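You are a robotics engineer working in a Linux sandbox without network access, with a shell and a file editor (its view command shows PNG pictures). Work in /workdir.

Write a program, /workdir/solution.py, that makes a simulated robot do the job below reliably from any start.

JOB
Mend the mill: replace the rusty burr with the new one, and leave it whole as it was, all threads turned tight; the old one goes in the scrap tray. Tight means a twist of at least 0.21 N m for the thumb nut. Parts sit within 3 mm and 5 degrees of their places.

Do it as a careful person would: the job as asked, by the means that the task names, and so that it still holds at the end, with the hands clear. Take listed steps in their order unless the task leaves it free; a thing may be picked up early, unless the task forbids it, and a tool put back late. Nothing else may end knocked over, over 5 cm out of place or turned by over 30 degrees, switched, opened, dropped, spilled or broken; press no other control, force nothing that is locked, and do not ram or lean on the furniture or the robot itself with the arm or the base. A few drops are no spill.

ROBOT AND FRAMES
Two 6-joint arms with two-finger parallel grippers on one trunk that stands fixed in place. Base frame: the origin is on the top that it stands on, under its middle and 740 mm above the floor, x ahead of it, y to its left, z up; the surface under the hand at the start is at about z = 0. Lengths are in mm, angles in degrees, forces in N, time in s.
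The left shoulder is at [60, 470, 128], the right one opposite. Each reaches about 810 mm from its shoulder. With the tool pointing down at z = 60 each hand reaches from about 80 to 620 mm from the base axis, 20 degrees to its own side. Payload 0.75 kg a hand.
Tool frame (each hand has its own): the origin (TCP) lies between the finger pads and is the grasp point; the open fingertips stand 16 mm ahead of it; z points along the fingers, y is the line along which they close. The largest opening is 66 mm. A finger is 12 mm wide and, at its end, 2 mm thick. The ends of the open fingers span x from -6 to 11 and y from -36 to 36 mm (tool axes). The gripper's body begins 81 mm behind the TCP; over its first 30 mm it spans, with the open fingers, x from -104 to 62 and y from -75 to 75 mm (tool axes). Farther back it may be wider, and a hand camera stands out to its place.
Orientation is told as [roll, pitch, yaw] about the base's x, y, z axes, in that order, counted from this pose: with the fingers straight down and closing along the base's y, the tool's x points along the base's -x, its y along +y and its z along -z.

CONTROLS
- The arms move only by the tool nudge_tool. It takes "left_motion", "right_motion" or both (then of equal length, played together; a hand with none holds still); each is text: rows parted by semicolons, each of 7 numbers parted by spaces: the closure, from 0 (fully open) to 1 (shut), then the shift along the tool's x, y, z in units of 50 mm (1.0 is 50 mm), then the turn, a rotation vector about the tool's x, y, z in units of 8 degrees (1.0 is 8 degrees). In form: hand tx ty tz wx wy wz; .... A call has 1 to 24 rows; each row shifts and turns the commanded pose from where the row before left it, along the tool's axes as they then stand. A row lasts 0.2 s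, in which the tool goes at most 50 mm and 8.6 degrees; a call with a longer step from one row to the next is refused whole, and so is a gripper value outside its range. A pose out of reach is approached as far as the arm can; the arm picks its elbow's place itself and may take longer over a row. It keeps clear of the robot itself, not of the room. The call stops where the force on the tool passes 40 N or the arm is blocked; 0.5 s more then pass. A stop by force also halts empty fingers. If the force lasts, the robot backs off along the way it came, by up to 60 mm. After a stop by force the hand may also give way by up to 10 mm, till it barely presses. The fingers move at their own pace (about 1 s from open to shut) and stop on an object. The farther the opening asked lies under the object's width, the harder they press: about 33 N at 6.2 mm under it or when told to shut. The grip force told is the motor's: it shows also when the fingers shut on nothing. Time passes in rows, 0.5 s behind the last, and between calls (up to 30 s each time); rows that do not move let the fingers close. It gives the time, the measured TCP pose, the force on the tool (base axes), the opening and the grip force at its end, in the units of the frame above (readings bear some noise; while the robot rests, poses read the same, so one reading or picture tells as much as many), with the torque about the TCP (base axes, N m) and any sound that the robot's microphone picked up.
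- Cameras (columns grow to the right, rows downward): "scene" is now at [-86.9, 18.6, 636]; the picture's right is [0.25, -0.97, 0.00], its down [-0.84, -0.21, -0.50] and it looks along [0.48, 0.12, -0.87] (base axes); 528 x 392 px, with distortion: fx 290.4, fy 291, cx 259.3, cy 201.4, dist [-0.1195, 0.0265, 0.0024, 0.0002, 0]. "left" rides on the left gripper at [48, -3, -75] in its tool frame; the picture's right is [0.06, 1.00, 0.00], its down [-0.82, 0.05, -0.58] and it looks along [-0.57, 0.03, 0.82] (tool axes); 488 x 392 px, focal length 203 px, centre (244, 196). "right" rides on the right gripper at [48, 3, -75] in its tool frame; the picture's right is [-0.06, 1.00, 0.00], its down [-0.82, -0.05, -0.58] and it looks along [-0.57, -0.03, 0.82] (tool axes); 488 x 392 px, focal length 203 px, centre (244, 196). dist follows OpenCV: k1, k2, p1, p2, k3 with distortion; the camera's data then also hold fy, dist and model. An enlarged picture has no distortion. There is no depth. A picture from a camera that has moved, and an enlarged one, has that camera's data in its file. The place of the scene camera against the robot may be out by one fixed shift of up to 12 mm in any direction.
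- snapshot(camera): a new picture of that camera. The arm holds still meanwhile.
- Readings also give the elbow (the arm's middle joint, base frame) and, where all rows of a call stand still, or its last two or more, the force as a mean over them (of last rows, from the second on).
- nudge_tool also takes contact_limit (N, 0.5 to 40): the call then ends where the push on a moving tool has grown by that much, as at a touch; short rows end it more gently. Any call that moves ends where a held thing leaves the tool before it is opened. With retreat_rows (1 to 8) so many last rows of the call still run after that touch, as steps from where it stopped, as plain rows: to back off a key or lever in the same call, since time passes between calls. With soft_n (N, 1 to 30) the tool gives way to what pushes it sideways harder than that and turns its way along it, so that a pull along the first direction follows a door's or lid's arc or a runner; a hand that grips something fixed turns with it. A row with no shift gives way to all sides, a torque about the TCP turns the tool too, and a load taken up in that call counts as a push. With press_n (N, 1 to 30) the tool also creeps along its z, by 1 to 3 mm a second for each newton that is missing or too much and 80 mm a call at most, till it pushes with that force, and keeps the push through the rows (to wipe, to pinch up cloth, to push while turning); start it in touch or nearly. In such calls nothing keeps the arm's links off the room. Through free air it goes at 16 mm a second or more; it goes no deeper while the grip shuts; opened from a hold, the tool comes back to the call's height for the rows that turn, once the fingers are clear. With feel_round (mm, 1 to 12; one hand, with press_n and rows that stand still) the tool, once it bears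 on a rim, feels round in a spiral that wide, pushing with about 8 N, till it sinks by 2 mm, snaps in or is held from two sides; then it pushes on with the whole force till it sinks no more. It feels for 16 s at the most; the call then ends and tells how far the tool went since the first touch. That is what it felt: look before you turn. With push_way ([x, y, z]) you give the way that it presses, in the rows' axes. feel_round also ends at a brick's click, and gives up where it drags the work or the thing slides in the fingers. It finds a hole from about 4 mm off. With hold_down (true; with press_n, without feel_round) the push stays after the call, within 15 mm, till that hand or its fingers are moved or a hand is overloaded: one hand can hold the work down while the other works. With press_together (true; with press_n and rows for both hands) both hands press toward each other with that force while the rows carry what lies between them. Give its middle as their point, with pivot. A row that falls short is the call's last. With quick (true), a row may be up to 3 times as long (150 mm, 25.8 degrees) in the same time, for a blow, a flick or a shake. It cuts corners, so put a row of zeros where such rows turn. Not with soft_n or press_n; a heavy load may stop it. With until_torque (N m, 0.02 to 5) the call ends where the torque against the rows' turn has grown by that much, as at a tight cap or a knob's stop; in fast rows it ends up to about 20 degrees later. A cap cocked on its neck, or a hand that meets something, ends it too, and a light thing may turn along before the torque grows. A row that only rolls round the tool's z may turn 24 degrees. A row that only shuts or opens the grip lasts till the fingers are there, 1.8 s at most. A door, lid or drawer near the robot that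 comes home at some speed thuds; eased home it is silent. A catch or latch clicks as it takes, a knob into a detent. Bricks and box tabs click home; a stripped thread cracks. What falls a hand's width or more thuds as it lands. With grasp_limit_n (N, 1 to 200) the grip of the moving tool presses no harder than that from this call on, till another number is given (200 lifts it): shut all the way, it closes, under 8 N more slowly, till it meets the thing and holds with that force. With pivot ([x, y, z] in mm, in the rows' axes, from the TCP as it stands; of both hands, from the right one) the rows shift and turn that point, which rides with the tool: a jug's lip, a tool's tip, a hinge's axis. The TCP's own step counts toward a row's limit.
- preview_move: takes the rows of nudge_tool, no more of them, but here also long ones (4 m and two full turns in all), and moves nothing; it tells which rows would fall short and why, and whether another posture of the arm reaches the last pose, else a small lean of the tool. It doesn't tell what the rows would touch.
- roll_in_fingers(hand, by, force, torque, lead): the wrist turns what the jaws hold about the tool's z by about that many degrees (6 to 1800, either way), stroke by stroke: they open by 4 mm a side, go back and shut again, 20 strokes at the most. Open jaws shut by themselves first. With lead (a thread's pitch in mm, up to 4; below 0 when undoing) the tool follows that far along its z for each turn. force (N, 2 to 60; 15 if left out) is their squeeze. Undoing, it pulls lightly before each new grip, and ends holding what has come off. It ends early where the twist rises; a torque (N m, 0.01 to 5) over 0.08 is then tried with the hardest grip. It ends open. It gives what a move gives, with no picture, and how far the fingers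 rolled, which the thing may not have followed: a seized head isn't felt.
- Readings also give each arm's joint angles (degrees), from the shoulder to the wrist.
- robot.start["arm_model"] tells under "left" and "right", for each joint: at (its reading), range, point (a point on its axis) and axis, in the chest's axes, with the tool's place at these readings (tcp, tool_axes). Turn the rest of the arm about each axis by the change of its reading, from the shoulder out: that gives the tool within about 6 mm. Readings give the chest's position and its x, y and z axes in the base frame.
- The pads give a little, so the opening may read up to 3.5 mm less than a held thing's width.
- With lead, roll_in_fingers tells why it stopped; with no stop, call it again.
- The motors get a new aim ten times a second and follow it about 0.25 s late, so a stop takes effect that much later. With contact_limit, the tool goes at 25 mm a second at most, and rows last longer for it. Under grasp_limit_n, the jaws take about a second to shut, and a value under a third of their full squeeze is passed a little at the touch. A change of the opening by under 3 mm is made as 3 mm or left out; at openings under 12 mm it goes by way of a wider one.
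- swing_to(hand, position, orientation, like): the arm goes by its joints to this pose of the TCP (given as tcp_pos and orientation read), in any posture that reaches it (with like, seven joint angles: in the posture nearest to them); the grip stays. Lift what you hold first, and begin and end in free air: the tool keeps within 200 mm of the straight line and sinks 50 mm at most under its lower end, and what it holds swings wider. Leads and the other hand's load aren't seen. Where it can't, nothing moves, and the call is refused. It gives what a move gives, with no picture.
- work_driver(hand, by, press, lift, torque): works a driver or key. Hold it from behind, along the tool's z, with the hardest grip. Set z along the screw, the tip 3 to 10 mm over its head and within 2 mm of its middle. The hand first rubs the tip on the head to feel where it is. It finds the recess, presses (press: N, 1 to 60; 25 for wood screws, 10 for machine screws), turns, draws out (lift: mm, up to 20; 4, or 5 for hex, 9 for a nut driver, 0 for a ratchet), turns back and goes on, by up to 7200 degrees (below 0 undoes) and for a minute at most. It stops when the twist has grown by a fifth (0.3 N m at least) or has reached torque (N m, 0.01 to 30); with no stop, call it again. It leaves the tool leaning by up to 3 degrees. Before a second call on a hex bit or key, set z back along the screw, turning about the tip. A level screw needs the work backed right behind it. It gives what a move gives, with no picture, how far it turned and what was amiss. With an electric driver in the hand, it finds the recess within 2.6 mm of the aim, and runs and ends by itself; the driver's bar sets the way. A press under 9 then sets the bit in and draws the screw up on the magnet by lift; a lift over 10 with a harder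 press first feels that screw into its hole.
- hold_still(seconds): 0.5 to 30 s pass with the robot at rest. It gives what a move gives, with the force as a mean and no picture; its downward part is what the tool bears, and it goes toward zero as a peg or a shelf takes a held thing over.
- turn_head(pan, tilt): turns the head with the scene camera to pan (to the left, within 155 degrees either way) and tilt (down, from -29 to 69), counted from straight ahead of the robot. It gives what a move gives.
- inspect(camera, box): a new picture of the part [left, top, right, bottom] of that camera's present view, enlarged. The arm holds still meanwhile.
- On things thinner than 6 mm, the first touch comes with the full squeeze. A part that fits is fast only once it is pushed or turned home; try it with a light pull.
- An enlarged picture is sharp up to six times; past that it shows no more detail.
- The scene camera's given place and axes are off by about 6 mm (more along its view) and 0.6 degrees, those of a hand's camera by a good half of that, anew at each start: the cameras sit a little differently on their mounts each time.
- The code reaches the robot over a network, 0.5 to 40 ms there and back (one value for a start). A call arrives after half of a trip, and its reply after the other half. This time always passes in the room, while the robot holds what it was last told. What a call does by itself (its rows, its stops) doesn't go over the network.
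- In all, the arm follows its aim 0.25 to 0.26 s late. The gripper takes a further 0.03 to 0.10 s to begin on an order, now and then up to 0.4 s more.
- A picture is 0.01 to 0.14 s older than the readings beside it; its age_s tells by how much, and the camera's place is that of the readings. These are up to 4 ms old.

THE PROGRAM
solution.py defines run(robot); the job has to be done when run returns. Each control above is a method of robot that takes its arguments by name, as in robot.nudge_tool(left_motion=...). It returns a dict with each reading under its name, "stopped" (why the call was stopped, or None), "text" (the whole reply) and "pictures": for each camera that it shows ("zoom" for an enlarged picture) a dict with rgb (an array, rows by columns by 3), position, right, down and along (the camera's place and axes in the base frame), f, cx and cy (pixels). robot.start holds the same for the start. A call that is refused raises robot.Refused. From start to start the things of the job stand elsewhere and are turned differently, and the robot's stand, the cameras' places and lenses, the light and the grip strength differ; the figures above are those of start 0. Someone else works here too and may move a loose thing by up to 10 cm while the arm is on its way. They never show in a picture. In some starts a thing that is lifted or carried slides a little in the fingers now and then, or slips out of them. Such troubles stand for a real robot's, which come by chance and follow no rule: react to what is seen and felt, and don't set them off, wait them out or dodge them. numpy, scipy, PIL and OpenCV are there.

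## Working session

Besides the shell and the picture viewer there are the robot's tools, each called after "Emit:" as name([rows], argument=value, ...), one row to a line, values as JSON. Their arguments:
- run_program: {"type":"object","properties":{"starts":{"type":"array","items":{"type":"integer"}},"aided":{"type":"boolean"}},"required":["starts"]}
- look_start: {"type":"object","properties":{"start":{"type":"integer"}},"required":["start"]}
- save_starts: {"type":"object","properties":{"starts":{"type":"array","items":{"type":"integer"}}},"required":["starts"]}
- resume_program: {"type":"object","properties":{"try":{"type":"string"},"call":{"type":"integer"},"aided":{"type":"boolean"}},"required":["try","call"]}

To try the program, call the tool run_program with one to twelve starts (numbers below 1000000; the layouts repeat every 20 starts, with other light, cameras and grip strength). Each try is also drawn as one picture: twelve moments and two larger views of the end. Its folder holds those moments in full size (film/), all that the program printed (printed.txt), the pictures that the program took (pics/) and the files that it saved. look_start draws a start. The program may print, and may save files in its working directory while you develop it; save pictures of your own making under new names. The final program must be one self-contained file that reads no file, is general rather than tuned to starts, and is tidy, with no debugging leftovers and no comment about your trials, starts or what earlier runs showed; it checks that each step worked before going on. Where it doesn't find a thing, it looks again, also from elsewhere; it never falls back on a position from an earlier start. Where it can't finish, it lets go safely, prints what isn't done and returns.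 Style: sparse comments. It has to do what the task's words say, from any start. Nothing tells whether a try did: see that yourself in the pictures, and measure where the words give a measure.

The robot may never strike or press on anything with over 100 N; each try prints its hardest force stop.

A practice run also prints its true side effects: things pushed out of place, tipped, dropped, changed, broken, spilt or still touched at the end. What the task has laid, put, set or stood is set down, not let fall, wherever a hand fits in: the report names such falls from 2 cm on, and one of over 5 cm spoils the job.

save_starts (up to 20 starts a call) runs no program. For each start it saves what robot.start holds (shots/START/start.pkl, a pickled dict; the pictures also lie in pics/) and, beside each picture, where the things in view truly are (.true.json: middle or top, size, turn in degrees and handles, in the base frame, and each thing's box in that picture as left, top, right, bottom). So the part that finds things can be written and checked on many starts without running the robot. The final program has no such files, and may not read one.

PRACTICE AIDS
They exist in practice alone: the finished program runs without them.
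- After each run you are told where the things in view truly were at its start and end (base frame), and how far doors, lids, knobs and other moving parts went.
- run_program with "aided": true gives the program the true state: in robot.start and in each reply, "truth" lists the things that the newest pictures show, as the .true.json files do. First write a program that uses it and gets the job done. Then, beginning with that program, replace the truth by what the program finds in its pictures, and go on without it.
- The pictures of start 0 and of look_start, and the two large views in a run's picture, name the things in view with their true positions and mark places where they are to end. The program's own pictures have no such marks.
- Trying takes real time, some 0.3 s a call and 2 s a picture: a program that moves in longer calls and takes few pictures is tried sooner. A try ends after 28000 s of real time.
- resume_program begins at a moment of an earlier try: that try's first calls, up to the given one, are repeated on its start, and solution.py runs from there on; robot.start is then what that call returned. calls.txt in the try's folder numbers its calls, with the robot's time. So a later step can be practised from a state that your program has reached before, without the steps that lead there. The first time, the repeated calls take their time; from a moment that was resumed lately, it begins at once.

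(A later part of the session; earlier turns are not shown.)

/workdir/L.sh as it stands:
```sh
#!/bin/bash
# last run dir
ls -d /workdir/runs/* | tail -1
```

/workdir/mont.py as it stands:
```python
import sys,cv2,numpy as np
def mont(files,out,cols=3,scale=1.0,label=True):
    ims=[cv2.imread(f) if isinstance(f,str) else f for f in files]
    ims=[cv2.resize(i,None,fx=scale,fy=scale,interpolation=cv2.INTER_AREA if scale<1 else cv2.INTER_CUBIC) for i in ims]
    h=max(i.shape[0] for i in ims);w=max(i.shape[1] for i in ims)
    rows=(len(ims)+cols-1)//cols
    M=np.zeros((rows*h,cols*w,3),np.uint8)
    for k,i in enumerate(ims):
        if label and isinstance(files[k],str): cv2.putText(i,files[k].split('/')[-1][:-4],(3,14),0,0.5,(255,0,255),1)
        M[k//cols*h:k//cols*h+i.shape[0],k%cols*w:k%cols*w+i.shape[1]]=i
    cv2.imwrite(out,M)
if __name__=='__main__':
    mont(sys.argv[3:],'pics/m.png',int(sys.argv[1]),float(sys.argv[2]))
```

```bash
cd /workdir; D=$(./L.sh); echo $D; cut -c1-330 $D/log.txt; python3 mont.py 4 0.8 $(ls $D/n*.jpg | tail -12)
```

```text
/workdir/runs/009_start0
[0]    . l 0.00 [300.7 291.6 352.9] [ 0.5  0.6 -0.1] F [ 0.1 -0.2 -0.2] T [0.   0.02 0.01] w 66.00 0.10 
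[1]    . l 1.90 [300.7 469.3 247.9] [-0.4  0.2  0.1] F [5.8 0.2 3.1] T [0.06 0.24 0.  ] w 66.00 0.10 
[2] NOTE 1 mount 0.88 [ 53.6   -3.44 -81.79]
[3]    . l 4.40 [159.4 252.4 298.9] [  0.4   0.  -65. ] F [-1.5  4.2 -5.2] T [-0.24 -0.02 -0.03] w 66.00 0.00 
[4]    . l 5.40 [159.7 251.9 299.2] [  0.4   0.  -65.1] F [-2.5  4.3 -5.6] T [-0.2  -0.02 -0.01] w 66.00 0.10 
[6] NOTE 2 see {'mill': 0.74, 'ring': 0.43, 'hopper': 0.75, 'crank': 0.41, 'nut': 0.82, 'shaft': 0.53} [-8.18 25.33 -4.47  1.52  3.62  4.85]
[6]    . l 5.40 [157.65 239.01 297.74] [  0.4   0.  -65.1] F [-2.5  4.3 -5.6] T [-0.2  -0.02 -0.01] w 66.00 0.10 
[6] learn left [  1.11   0.09   0.27  -2.65  -3.26  -3.52 -11.87  -5.11  -0.22  -0.72] [-0.   0.   0.1 -0.3  0.2  0. ]
[7]    . l 7.30 [144.41 286.71 181.86] [ -4.1 -21.9 -58.9] F [ 1.3 -2.1  3. ] T [ 0.18  0.05 -0.01] w 66.00 0.10 
[8]    . l 8.30 [144.29 287.01 180.89] [ -4.1 -22.  -58.8] F [ 1.2 -3.1  3.8] T [ 0.23  0.03 -0.07] w 66.00 0.00 
[10] NOTE 3 see {'mill': 0.84, 'ring': 0.48, 'hopper': 0.81, 'crank': 0.37, 'nut': 0.66, 'shaft': 0.64} [-1.07  0.94 -2.67  0.37  0.43  0.09]
[10]    . l 8.30 [143.86 287.51 182.43] [ -4.1 -22.  -58.8] F [ 1.2 -3.1  3.8] T [ 0.23  0.03 -0.07] w 66.00 0.00 
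[10] learn left [  0.84   0.43  -0.17  -2.54  -3.4   -4.41 -12.38  -2.35  -0.64  -0.16] [ 1.   0.1  1.3 -0.3 -0.9 -0.2 -1.1 -0.1 -0.8 -0.2  1.4  0.4]
[11]    . l 10.00 [151.01 267.89 267.13] [ -2.    2.7 -60.3] F [-1.3  2.9 -3.7] T [-0.13 -0.15  0.03] w 66.00 0.00 
[12]    . l 11.60 [200.21 158.04 260.48] [ -2.    3.4 -60.2] F [-3.1  4.8 -4.4] T [ 0.   -0.05  0.05] w 66.00 0.10 
[13]    . l 12.60 [200.41 157.53 260.8 ] [ -2.    3.3 -60.2] F [-3.9  6.2 -3.5] T [ 0.   -0.06 -0.01] w 66.00 0.10 
[15] NOTE 4 see {'mill': 0.8, 'ring': 0.36, 'hopper': 0.73, 'crank': 0.45, 'nut': 0.85, 'shaft': 0.52} [-0.65 -0.9   0.42 -0.07  0.11  0.13]
[15]    . l 12.60 [200.73 157.87 260.51] [ -2.    3.3 -60.2] F [-3.9  6.2 -3.5] T [ 0.   -0.06 -0.01] w 66.00 0.10 
[15] learn left [  0.79   0.52  -0.22  -2.56  -3.43  -4.61 -12.54  -1.73  -0.62  -0.07] [ 0.5  0.3  1.1 -0.1 -0.7 -0.4 -1.7 -0.  -0.7  0.4  1.6  0.2  0.8 -0.4  0.2 -0.6 -0.2  0.3]
[16]    . l 14.80 [213.97 133.31 231.09] [ -2.    3.6 -60.2] F [-3.7  6.1 -1.7] T [ 0.2   0.1  -0.02] w 66.00 0.20 
[17]    . l 15.50 [215.46 131.12 231.91] [ -2.2   3.3 -60.2] F [-3.4  6.5 -4.3] T [ 0.1  -0.06  0.  ] w 66.00 0.00 
[18]    . l 17.00 [215.64 129.91 232.1 ] [ -2.3   3.2 -60.2] F [-3.3  6.3 -4.1] T [-0.12 -0.1   0.06] w 43.90 0.10 
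[20] NOTE 5 see {'mill': 0.58, 'ring': 0.34, 'hopper': 0.78, 'crank': 0.44, 'nut': 0.71, 'shaft': 0.33} [-0.22 -1.36 -0.19 -0.31  0.01 -1.64]
[20] CHECKPOINT above real 19
[21]    . l 18.50 [216.6  128.75 209.69] [ -2.4   2.7 -61.2] F [ 1.3 -3.4  3.8] T [0.25 0.07 0.02] w 43.90 0.10 
[22]    . l 19.30 [215.91 129.58 206.13] [ -2.5   2.9 -61.6] F [ 3.2 -5.   2. ] T [0.25 0.06 0.03] w 43.90 0.10 
[23]    . l 20.00 [216.33 130.01 205.9 ] [ -2.6   3.  -61.6] F [ 0.8 -5.   1.5] T [-0.01 -0.08  0.  ] w 43.90 0.10 
[24]    . l 20.70 [216.14 130.51 205.88] [ -2.6   3.1 -61.6] F [ 2.2 -4.8  0.2] T [-0.2  -0.19  0.03] w 43.90 0.00 
[25]    . l 21.40 [216.26 131.04 205.82] [ -2.7   3.3 -61.5] F [ 1.4 -3.9 -1.5] T [-0.17 -0.17  0.02] w 43.90 0.00 
[26]    . l 22.20 [215.66 131.64 206.09] [ -2.7   3.5 -61.5] F [ 0.3  0.1 -3.8] T [-0.17 -0.17  0.02] w 43.90 0.00 
[27]    . l 22.90 [215.78 131.74 208.08] [ -2.8   3.  -61.5] F [ 1.9 -2.1 -0.2] T [ 0.22  0.08 -0.01] w 43.90 0.10 
[28]    . l 23.60 [215.78 131.64 208.28] [ -2.8   3.  -61.5] F [ 0.9 -1.6 -1.4] T [0.19 0.11 0.  ] w 43.90 0.00 
[29]    . l 24.30 [216.08 131.03 209.62] [ -2.8   2.8 -61.5] F [-0.6  1.9 -3.8] T [-0.03  0.02  0.01] w 43.90 0.10 
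[30]    . l 25.10 [216.36 130.11 209.68] [ -2.8   2.5 -61.5] F [-0.6  0.5 -0.6] T [ 0.26  0.14 -0.01] w 43.90 0.00 
[31]    . l 25.90 [215.81 129.16 209.75] [ -2.6   2.3 -61.2] F [ 0.2 -0.4 -0.9] T [-0.05  0.02 -0.01] w 43.90 0.00 
[33] NOTE 6 see {'mill': 0.8, 'ring': 0.38, 'hopper': 0.73, 'crank': 0.49, 'nut': 0.72, 'shaft': 0.59} [-0.18 -0.98 -0.16 -0.14  0.04  0.28]
[33] CHECKPOINT atnut real 28
[34]    . l 27.60 [216.31 129.43 209.9 ] [ -2.3   2.3 -61.1] F [-0.2  1.4 -0.4] T [-0.18  0.03 -0.01] w 26.90 33.30 
[35]    . l 28.60 [216.31 129.43 209.9 ] [ -2.3   2.3 -61.1] F [-0.4  1.4 -0.3] T [-0.17  0.01  0.  ] w 26.90 33.50 
[37] NOTE 7 see {'mill': 0.54, 'ring': 0.36, 'hopper': 0.75, 'crank': 0.58, 'nut': 0.74, 'shaft': 0.71} [ 0.08 -1.01 -0.06 -0.16 -0.06 -2.35]
[37] TRUTH thumb nut [216.0, 131.0, 196.0] -82.00 0
[37] TRUTH coffee mill [216.0, 131.0, 99.0] -82.00 0
[37] TRUTH mill crank [222.0, 89.0, 196.0] -82.00 0
[38]    . l 95.20 [215.21 132.8  204.19] [  3.3  -2.5 109.7] F [ 1.4 -2.   0.3] T [-0.03 -0.09  0.  ] w 66.00 0.00  fingers rolled: -331.0 strokes: 4
[40] NOTE 8 see {'mill': 0.65, 'ring': 0.28, 'hopper': 0.72, 'crank': 0.34, 'nut': 0.7, 'shaft': 0.0} [ 0.97  0.33 -0.13  0.37 -0.34 -0.77]
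[40] TRUTH thumb nut [216.0, 131.0, 197.0] -112.00 0
[40] TRUTH coffee mill [216.0, 131.0, 99.0] -82.00 0
[40] TRUTH mill crank [222.0, 89.0, 193.0] -82.00 4
[40] [ -0.06   0.32 189.24]
[41]    . l 189.60 [215.91 130.24 205.88] [ 3.9  1.  44.6] F [ 0.5 -0.1  0.6] T [-0.01  0.05 -0.03] w 66.00 0.00  fingers rolled: -360.0 strokes: 7
[43] NOTE 9 see {'mill': 0.4, 'ring': 0.46, 'hopper': 0.8, 'crank': 0.27, 'nut': 0.79, 'shaft': 0.42} [ 1.78  0.23 -0.25  0.37 -0.62 -2.85]
[43] TRUTH thumb nut [216.0, 131.0, 198.0] -113.00 0
[43] TRUTH coffee mill [216.0, 131.0, 99.0] -82.00 0
[43] TRUTH mill crank [222.0, 88.0, 193.0] -82.00 4
[43] [ -0.15   0.21 190.68]
[43] CHECKPOINT rolled real 258
```

View /workdir/pics/m.png

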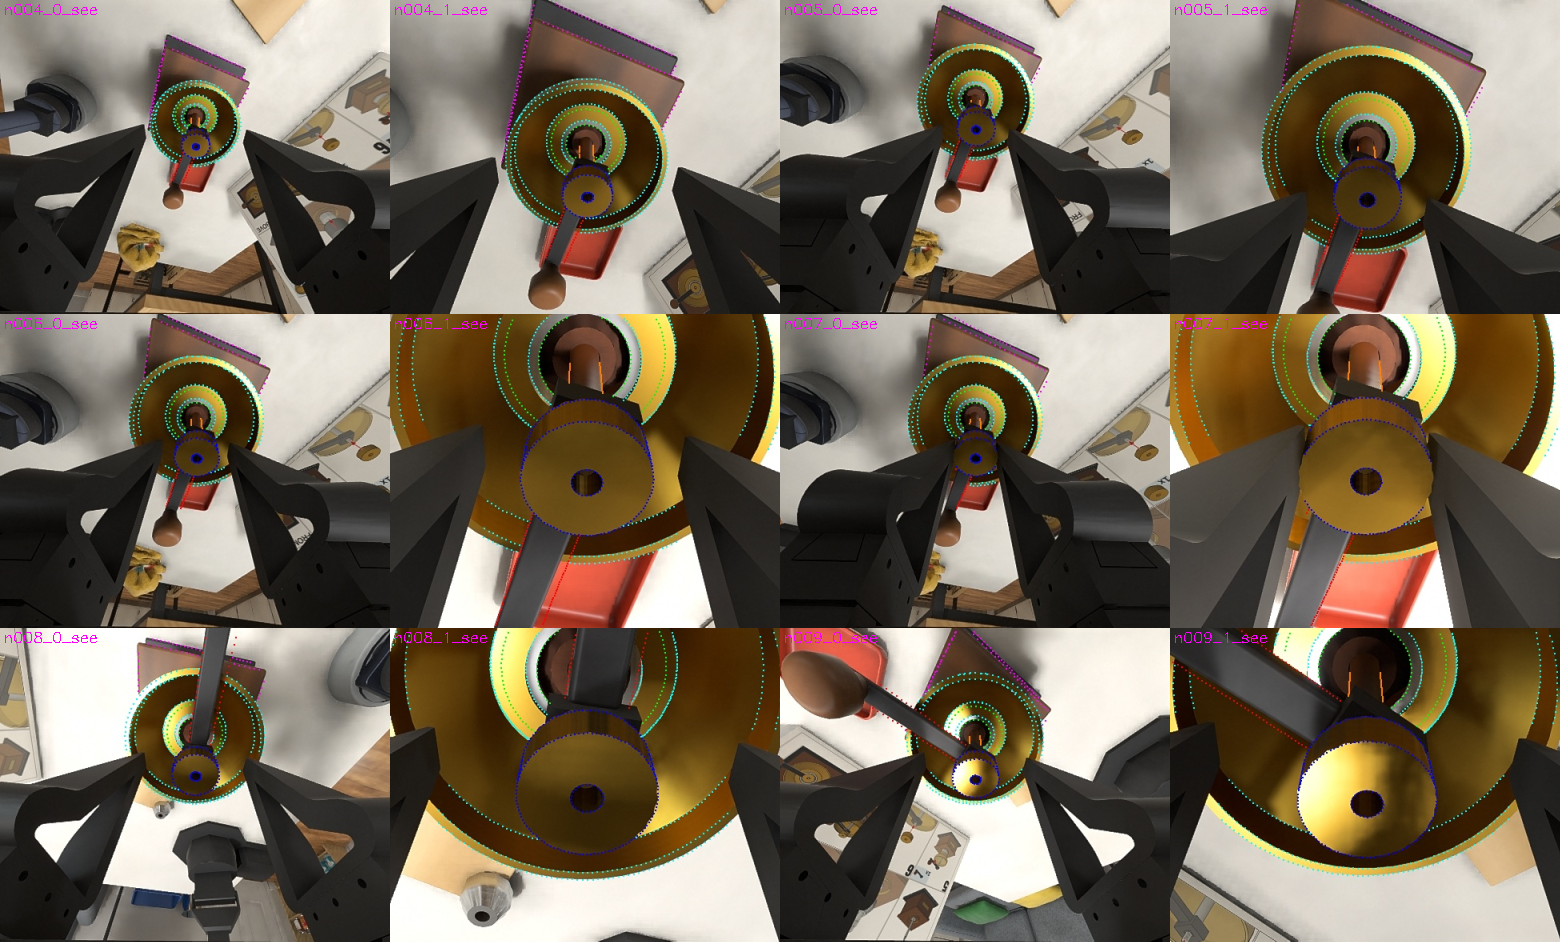

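```bash
cd /workdir; ls; ls src exp runs; wc -l src/*.py; cat build.py; cat src/a_geom.py
```

```text
L.sh
build.py
cal.pkl
cs.pkl
exp
geo1.py
geo2.py
kin.py
mont.py
pics
runs
shapes.py
shots
solution.py
src
start0
t1.py
t2.py
t3.py
t4.py
t5.py
vis.py
exp:
base.py
d1.py
e1.py
e2.py
e3.py
e4.py
e5.py

runs:
002_start1
003_start0
004_start0
005_start0
006_start0
007_start0
008_start11
008_start5
009_start0

src:
a_geom.py
b_shapes.py
c_vision.py
d_arm.py
dev.py
  178 src/a_geom.py
   12 src/b_shapes.py
  171 src/c_vision.py
  197 src/d_arm.py
   65 src/dev.py
  623 total
import sys,glob,re,pickle,zlib,base64,io
# usage: build.py final | build.py main.py [run_dir checkpoint]
parts=sorted(glob.glob('src/[a-z]_*.py'))
src=''.join(open(p).read() for p in parts)
if sys.argv[1]=='final':
    src=''.join(l for l in src.splitlines(True) if '#DEV' not in l)
    open('solution.py','w').write(src)
else:
    src+='\n'+open('src/dev.py').read()
    if len(sys.argv)>2:
        blob=open(f'{sys.argv[2]}/ck_{sys.argv[3]}.bin','rb').read()
        st=pickle.load(open(f'{sys.argv[2]}/start.pkl','rb'))
        src+='\nSTATE=%r\n'%base64.b64encode(zlib.compress(pickle.dumps((st,blob)))).decode()
        print([l for l in open(f'{sys.argv[2]}/log.txt') if 'CHECKPOINT '+sys.argv[3].replace('_',' ')+' real' in l])
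    src+='\n'+open(sys.argv[1]).read()
    open('solution.py','w').write(src)
compile(src,'solution.py','exec')
"""Replaces the rusty burr of a coffee mill with the new one and puts the mill together again."""
import cv2
import numpy as np
from scipy.optimize import least_squares
from scipy.spatial.transform import Rotation

DOWN = np.diag([-1.0, 1.0, -1.0])


class Trouble(Exception):
    """A step that could not be done."""


# ---------------------------------------------------------------- geometry (mm, degrees)

def frame(R=None, p=(0, 0, 0)):
    T = np.eye(4)
    if R is not None:
        T[:3, :3] = R
    T[:3, 3] = p
    return T


def inv(T):
    return frame(T[:3, :3].T, -T[:3, :3].T @ T[:3, 3])


def apply(T, P):
    return np.asarray(P, float) @ T[:3, :3].T + T[:3, 3]


def turn(v):
    return Rotation.from_rotvec(v, degrees=True).as_matrix()


def rotvec(R):
    return Rotation.from_matrix(R).as_rotvec(degrees=True)


def unit(v):
    v = np.asarray(v, float)
    return v / np.maximum(np.linalg.norm(v, axis=-1, keepdims=True), 1e-9)


def norm(v):
    return float(np.linalg.norm(v))


def wrap(angle):
    return (angle + 180) % 360 - 180


def bearing(v):
    return float(np.degrees(np.arctan2(v[1], v[0])))


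def upright(x=0.0, y=0.0, z=0.0, yaw=0.0):
    return frame(turn([0, 0, yaw]), [x, y, z])


def tilt(T):
    return float(np.degrees(np.arccos(np.clip(T[2, 2], -1, 1))))


def hand_at(p, yaw, pitch=0.0):
    """Tool pose with the fingers down, leaning forward along the yaw by pitch."""
    return frame(turn([0, 0, yaw]) @ turn([0, -pitch, 0]) @ DOWN, p)


def gap(A, B):
    """Shift and turn from A to B, in the outer frame's axes."""
    return np.r_[B[:3, 3] - A[:3, 3], rotvec(B[:3, :3] @ A[:3, :3].T)]


def moved(T, d):
    d = np.r_[d, np.zeros(6 - len(d))]
    return frame(turn(d[3:]) @ T[:3, :3], T[:3, 3] + d[:3])


def jog(T, d, height=0.0):
    """T shifted and turned in its own axes, about the point at that height on its z."""
    R, pivot = turn(d[3:]), np.array([0, 0, height])
    return T @ frame(R, d[:3] + pivot - R @ pivot)


class Shape:
    """A body as a turned profile and boxes, with the edges that show in a picture."""

    def __init__(self, profile=(), boxes=(), circles=(), sides=(), lines=(), rods=(), mid=0.0):
        self.profile, self.boxes, self.mid = profile, boxes, mid
        self.circles, self.sides, self.lines, self.rods = circles, sides, lines, rods

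    def edges(self, eye, scale):
        """Rows of point and tangent, about five pixels apart."""
        out = [np.zeros((0, 6))]

        def line(a, b):
            n = int(np.clip(norm(b - a) * scale / 5, 2, 80))
            out.append(np.c_[a + (np.arange(n)[:, None] + 0.5) / n * (b - a), np.tile(unit(b - a), (n, 1))])

        for r, z, *centre in self.circles:
            n = int(np.clip(2 * np.pi * r * scale / 5, 16, 200))
            c, s = np.cos(np.arange(n) * 2 * np.pi / n), np.sin(np.arange(n) * 2 * np.pi / n)
            out.append(np.c_[r * c + sum(centre), r * s, np.full(n, z), -s, c, np.zeros(n)])
        for r0, z0, r1, z1, *centre in self.sides:
            axis = np.array([sum(centre), 0.0])
            q = (r0 + (r1 - r0) * (eye[2] - z0) / (z1 - z0)) / max(norm(eye[:2] - axis), 1e-6)
            for sign in (-1, 1) if abs(q) < 0.98 else ():
                a = np.radians(bearing(eye[:2] - axis)) + sign * np.arccos(q)
                u = np.array([np.cos(a), np.sin(a)])
                line(np.r_[axis + r0 * u, z0], np.r_[axis + r1 * u, z1])
        for a, b in self.lines:
            line(np.array(a, float), np.array(b, float))
        for a, b, r, n1, n2 in self.rods:
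            n = unit(np.cross(b - a, a - eye))
            n *= np.sign(n @ (n1 + n2))
            if min(n @ n1, n @ n2) > 0:
                line(a + r * n, b + r * n)
        return np.vstack(out)

    def hides(self, eye, P):
        d = P - eye
        end = 1 - 1.2 / np.linalg.norm(d, axis=1)
        d = np.where(np.abs(d) < 1e-9, 1e-9, d)
        hit = np.zeros(len(P), bool)
        for (r0, z0), (r1, z1) in zip(self.profile[:-1], self.profile[1:]):
            if z0 == z1:
                t = (z0 - eye[2]) / d[:, 2]
                r = np.hypot(eye[0] + t * d[:, 0], eye[1] + t * d[:, 1])
                hit |= (t > 0) & (t < end) & (r > min(r0, r1)) & (r < max(r0, r1))
                continue
            slope = (r1 - r0) / (z1 - z0)
            r = r0 + slope * (eye[2] - z0)
            a = d[:, 0] ** 2 + d[:, 1] ** 2 - (slope * d[:, 2]) ** 2 + 1e-12
            b = d[:, :2] @ eye[:2] - slope * d[:, 2] * r
            disc = b * b - a * (eye[:2] @ eye[:2] - r * r)
            for sign in (-1, 1):
                t = (-b + sign * np.sqrt(np.abs(disc))) / a
                z = eye[2] + t * d[:, 2]
                hit |= (disc > 0) & (t > 0) & (t < end) & (z > min(z0, z1)) & (z < max(z0, z1))
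        for low, high in self.boxes:
            ta, tb = (np.array(low) - eye) / d, (np.array(high) - eye) / d
            t0, t1 = np.minimum(ta, tb).max(1), np.maximum(ta, tb).min(1)
            hit |= (t0 < t1) & (t0 > 0) & (t0 < end)
        return hit


def slab(half, z0, z1, r):
    """The rounded long edges of a square plate."""
    rods, h = [], half - r
    for k in range(4):
        R = turn([0, 0, 90 * k])
        for z, up in ((z1 - r, 1), (z0 + r, -1)):
            rods.append((R @ [h, 3 - h, z], R @ [h, h - 3, z], r, R[:, 0], np.array([0, 0, up])))
    return rods


def square(half, z, half_y=None):
    c = [(sx * half, sy * (half_y or half), z) for sx, sy in ((1, 1), (-1, 1), (-1, -1), (1, -1))]
    return list(zip(c, c[1:] + c[:1]))


def finger_edges(width):
    lines = []
    for side in (-1, 1):
        a, b, c, d, e = ([x, side * (width / 2 - 0.13 + y), z] for x, y, z in
                         ((14.3, 15.9, -15), (8.9, 1.5, 15), (8.9, 0, 15), (-1.1, 0, 15), (-19.4, 5.2, -35)))
        lines += [(a, b), (c, d), (d, e)]
    return Shape(lines=lines)


def finger_bulk(width):
    boxes, y = [], width / 2 - 0.8
    for x0, x1, thick, z0, z1 in ((-5, 11.5, 7.5, 6, 16), (-9, 13.5, 13, -4, 6), (-13, 15, 18, -15, -4),
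                                  (-21, 19, 28, -35, -15), (-32, 24, 50, -70, -35)):
        boxes += [((x0, y, z0), (x1, y + thick, z1)), ((x0, -y - thick, z0), (x1, -y, z1))]
    return Shape(boxes=boxes)
```

```bash
cd /workdir; cat src/b_shapes.py; cat src/c_vision.py
```

```text
MILL = Shape(profile=[(31.4, 93), (31.4, 97), (28, 97), (28, 93)],
             boxes=[((-74, -74, 0), (74, 74, 9)), ((-57, -57, 0), (57, 57, 86)), ((-62, -62, 86), (62, 62, 92))],
             circles=[(31.4, 97), (31.4, 93)], rods=slab(75, 0, 10, 3) + slab(63, 85, 93, 3), mid=90)
SHAFT = Shape(profile=[(5, 93), (5, 178), (3, 178), (3, 198), (0, 198)], sides=[(5, 128, 5, 176)], mid=150)
RING = Shape(profile=[(27, 0), (27, 34), (15.5, 34), (15.5, 30)], circles=[(27, 34), (15.5, 34), (27, 0)], sides=[(27, 1, 27, 33)], mid=30)
HOPPER = Shape(profile=[(30.6, 0), (30.6, 8), (52, 37), (52, 51), (49, 51), (49, 37), (30.5, 8.1), (19, 8.1)],
               circles=[(52, 51), (49, 51), (52, 37), (49, 37), (30.5, 8.1), (19, 8.1), (30.6, 0), (30.6, 8)],
               sides=[(52, 37, 52, 51), (30.6, 8, 52, 37), (30.6, 0, 30.6, 8)], mid=40)
NUT = Shape(profile=[(8, 0), (8, 5), (13.9, 5), (13.9, 16), (3.2, 16), (3.2, 0)], circles=[(13.9, 16), (3.2, 16), (13.9, 5)],
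            sides=[(13.9, 5, 13.9, 16), (8, 0, 8, 5)], mid=16)
CRANK = Shape(boxes=[((-10, -10, 0), (10, 10, 10)), ((0, -7, 3), (92, 7, 8)), ((72, -11, 10), (94, 11, 35))],
              lines=[((12, 7, 8), (70, 7, 8)), ((12, -7, 8), (70, -7, 8))], mid=10)


# ---------------------------------------------------------------- vision

class Thing:
    """A shape with its pose on another thing, in a hand or in the room."""

    def __init__(self, name, shape, T, on=None):
        self.name, self.shape, self.T, self.on = name, shape, T, on

    def pose(self):
        return self.T if self.on is None else self.on.pose() @ self.T

    def put_on(self, on):
        self.T = self.pose() if on is None else inv(on.pose()) @ self.pose()
        self.on = on


class Picture:
    def __init__(self, data, T=None):
        self.rgb = data['rgb']
        self.h, self.w = self.rgb.shape[:2]
        self.f, self.c = data['f'], np.array([data['cx'], data['cy']]) - 0.5
        if data.get('dist') is not None:
            K = np.array([[self.f, 0, self.c[0]], [0, data.get('fy', self.f), self.c[1]], [0, 0, 1]])
            plain = np.array([[self.f, 0, self.c[0]], [0, self.f, self.c[1]], [0, 0, 1]])
            self.rgb = cv2.undistort(self.rgb, K, np.array(data['dist'], float), None, plain)
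        axes = np.array([data['right'], data['down'], data['along']], float).T
        self.T = frame(Rotation.from_matrix(axes).as_matrix(), data['position']) if T is None else T
        self.img = cv2.GaussianBlur(self.rgb.astype(np.float32), (0, 0), 0.8)
        self.maps = {}

    def project(self, P):
        P = (np.asarray(P, float) - self.T[:3, 3]) @ self.T[:3, :3]
        return self.c + self.f * P[..., :2] / np.maximum(P[..., 2:], 1.0)

    def ray(self, uv):
        return self.T[:3, :3] @ unit(np.r_[uv - self.c, self.f])

    def on_level(self, uv, z):
        d = self.ray(uv)
        return self.T[:3, 3] + d * (z - self.T[2, 3]) / min(d[2], -1e-3)

    def inside(self, uv, margin=3):
        return (uv > margin).all(-1) & (uv < [self.w - 1 - margin, self.h - 1 - margin]).all(-1)

    def box_round(self, P, zoom):
        half = np.array([self.w, self.h]) / zoom / 2
        uv = np.clip(self.project(P), half, [self.w, self.h] - half)
        return [int(round(v)) for v in (*(uv - half), *(uv + half))]

    def outline(self, things, others=()):
        """Rows of thing number, point on the thing, pixel and edge normal for the edges in view."""
        bodies = [(t.shape, t.pose()) for t in (*things, *(o for o in others if o not in things))]
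        out = []
        for i, (shape, T) in enumerate(bodies[:len(things)]):
            eye = apply(inv(T), self.T[:3, 3])
            E = shape.edges(eye, self.f / max(norm(eye - [0, 0, shape.mid]), 60))
            E = E[self.inside(self.project(apply(T, E[:, :3])))]
            for other, To in bodies:
                E = E[~other.hides(apply(inv(To), self.T[:3, 3]), apply(inv(To) @ T, E[:, :3]))]
            uv = self.project(apply(T, E[:, :3]))
            along = unit(self.project(apply(T, E[:, :3] + 0.1 * E[:, 3:])) - uv)
            out.append(np.c_[np.full(len(E), i), E[:, :3], uv, along[:, 1], -along[:, 0]])
        return np.vstack(out)

    def edges_across(self, S, reach):
        """Places and strengths of the edges met along each outline point's normal."""
        s = np.arange(-reach - 1, reach + 2, dtype=np.float32)
        uv, n, colour = S[:, None, 4:6], S[:, None, 6:8], 0
        for aside in (-1.5, 0, 1.5):
            xy = (uv + aside * n[..., ::-1] * [-1, 1] + s[None, :, None] * n).astype(np.float32)
            colour = colour + cv2.remap(self.img, xy[..., 0], xy[..., 1], cv2.INTER_LINEAR,
                                        borderMode=cv2.BORDER_REPLICATE) / 3
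        g = np.linalg.norm(colour[:, 2:] - colour[:, :-2], axis=2) / 2
        a, b, c = g[:, :-2], g[:, 1:-1], g[:, 2:]
        peak = (b > a) & (b >= c)
        at = s[2:-2] + np.where(peak, 0.5 * (a - c) / np.minimum(a - 2 * b + c, -1e-6), 0)
        return at, np.where(peak, b ** 2 / (b ** 2 + 16), 0)

    def edge_maps(self, blur):
        if blur not in self.maps:
            gx, gy = (cv2.Sobel(self.img, cv2.CV_32F, i, 1 - i) / 8 for i in (1, 0))
            xx, xy, yy = (gx * gx).sum(2), (gx * gy).sum(2), (gy * gy).sum(2)
            self.maps[blur] = []
            for a in np.arange(12) * np.pi / 6:
                m = np.maximum((np.cos(a) * (xx - yy) + 2 * np.sin(a) * xy) / (xx + yy + 25), 0) ** 2
                m = cv2.dilate(m.astype(np.float32), np.ones((3, 3)))
                self.maps[blur].append(cv2.GaussianBlur(m, (0, 0), blur))
        return self.maps[blur]

    def best_shift(self, S, reach, blur=1.5):
        """The shift in pixels that lays the outline best on the picture's edges, and its score."""
        if len(S) < 12:
            return np.zeros(2), 0.0
        S, size = S[::1 + len(S) // 400], 2 * reach + 1
        maps = [cv2.copyMakeBorder(m, *[reach] * 4, cv2.BORDER_CONSTANT, value=0.1) for m in self.edge_maps(blur)]
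        total = np.zeros((size, size), np.float32)
        bins = np.round(np.arctan2(S[:, 7], S[:, 6]) * 12 / np.pi).astype(int) % 12
        for (u, v), b in zip(np.round(S[:, 4:6]).astype(int), bins):
            total += maps[b][v:v + size, u:u + size]
        v, u = np.unravel_index(total.argmax(), total.shape)
        return np.array([u - reach, v - reach], float), float(total.max()) / len(S)


def seek(pic, root, things, guesses, reach, others=(), level=True, blur=1.5):
    """Poses of root, best first, from sliding each guess over the picture.

    A level search keeps the guess's height; otherwise it is swung about the camera.
    """
    kept, found = root.T, []
    base = np.eye(4) if root.on is None else root.on.pose()
    for T in guesses:
        for span in (reach, 5):
            root.T = inv(base) @ T
            shift, score = pic.best_shift(pic.outline(things, others), span, blur)
            middle = apply(T, [0, 0, root.shape.mid])
            uv = pic.project(middle)
            if level:
                T = moved(T, pic.on_level(uv + shift, middle[2]) - middle)
            else:
                R = turn(np.degrees(np.cross(pic.ray(uv), pic.ray(uv + shift))))
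                T = frame(R, pic.T[:3, 3] - R @ pic.T[:3, 3]) @ T
        found.append((score, T))
    root.T = kept
    return sorted(found, key=lambda f: -f[0])


def fit(pics, free, things, others=(), widths=(4, 2.5, 1.5, 1.0)):
    """Moves the free things (each with its spread in shift and turn) till the edges of things match.

    Returns each thing's share of matched edges and the information matrix of the motion.
    """
    start = {t: t.T for t in free}
    spread = np.concatenate([np.array(s, float) for s in free.values()])
    used = np.flatnonzero(spread)

    def place(x):
        d = np.zeros(len(spread))
        d[used] = x
        for t, step in zip(free, d.reshape(-1, 6)):
            t.T = jog(start[t], step, t.shape.mid)

    def offsets(x):
        place(x)
        poses, out = np.array([t.pose() for t in things]), []
        for pic, S in views:
            T = poses[S[:, 0].astype(int)]
            P = np.einsum('nij,nj->ni', T[:, :3, :3], S[:, 1:4]) + T[:, :3, 3]
            out.append(((pic.project(P) - S[:, 4:6]) * S[:, 6:8]).sum(1))
        return np.concatenate(out)

    x, prior = np.zeros(len(used)), np.diag(spread[used] ** -2.0)
    for width in widths:
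        views = [(pic, S) for pic in pics for S in [pic.outline(things, others)] if len(S)]
        if not views:
            return dict.fromkeys(things, 0.0), prior
        met = [pic.edges_across(S, int(3 * width + 2)) for pic, S in views]
        at, strength = (np.vstack([m[k] for m in met]) for k in (0, 1))
        J = np.array([offsets(x + e) for e in 1e-3 * np.eye(len(x))]).T / 1e-3
        d = np.zeros(len(at))
        for _ in range(5):
            like = strength * np.exp(-0.5 * ((at - d[:, None]) / width) ** 2)
            total = like.sum(1) + 1e-9
            weighted = J.T * total / (total + 0.15) / (4 * width ** 2)
            H = weighted @ J + prior
            step = np.linalg.solve(H, weighted @ ((like * at).sum(1) / total - d) - prior @ x)
            x, d = x + step, d + J @ step
        place(x)
    owner, match = np.concatenate([S[:, 0] for _, S in views]), like.max(1)
    return {t: float(match[owner == i].sum() / ((owner == i).sum() + 5)) for i, t in enumerate(things)}, H
```

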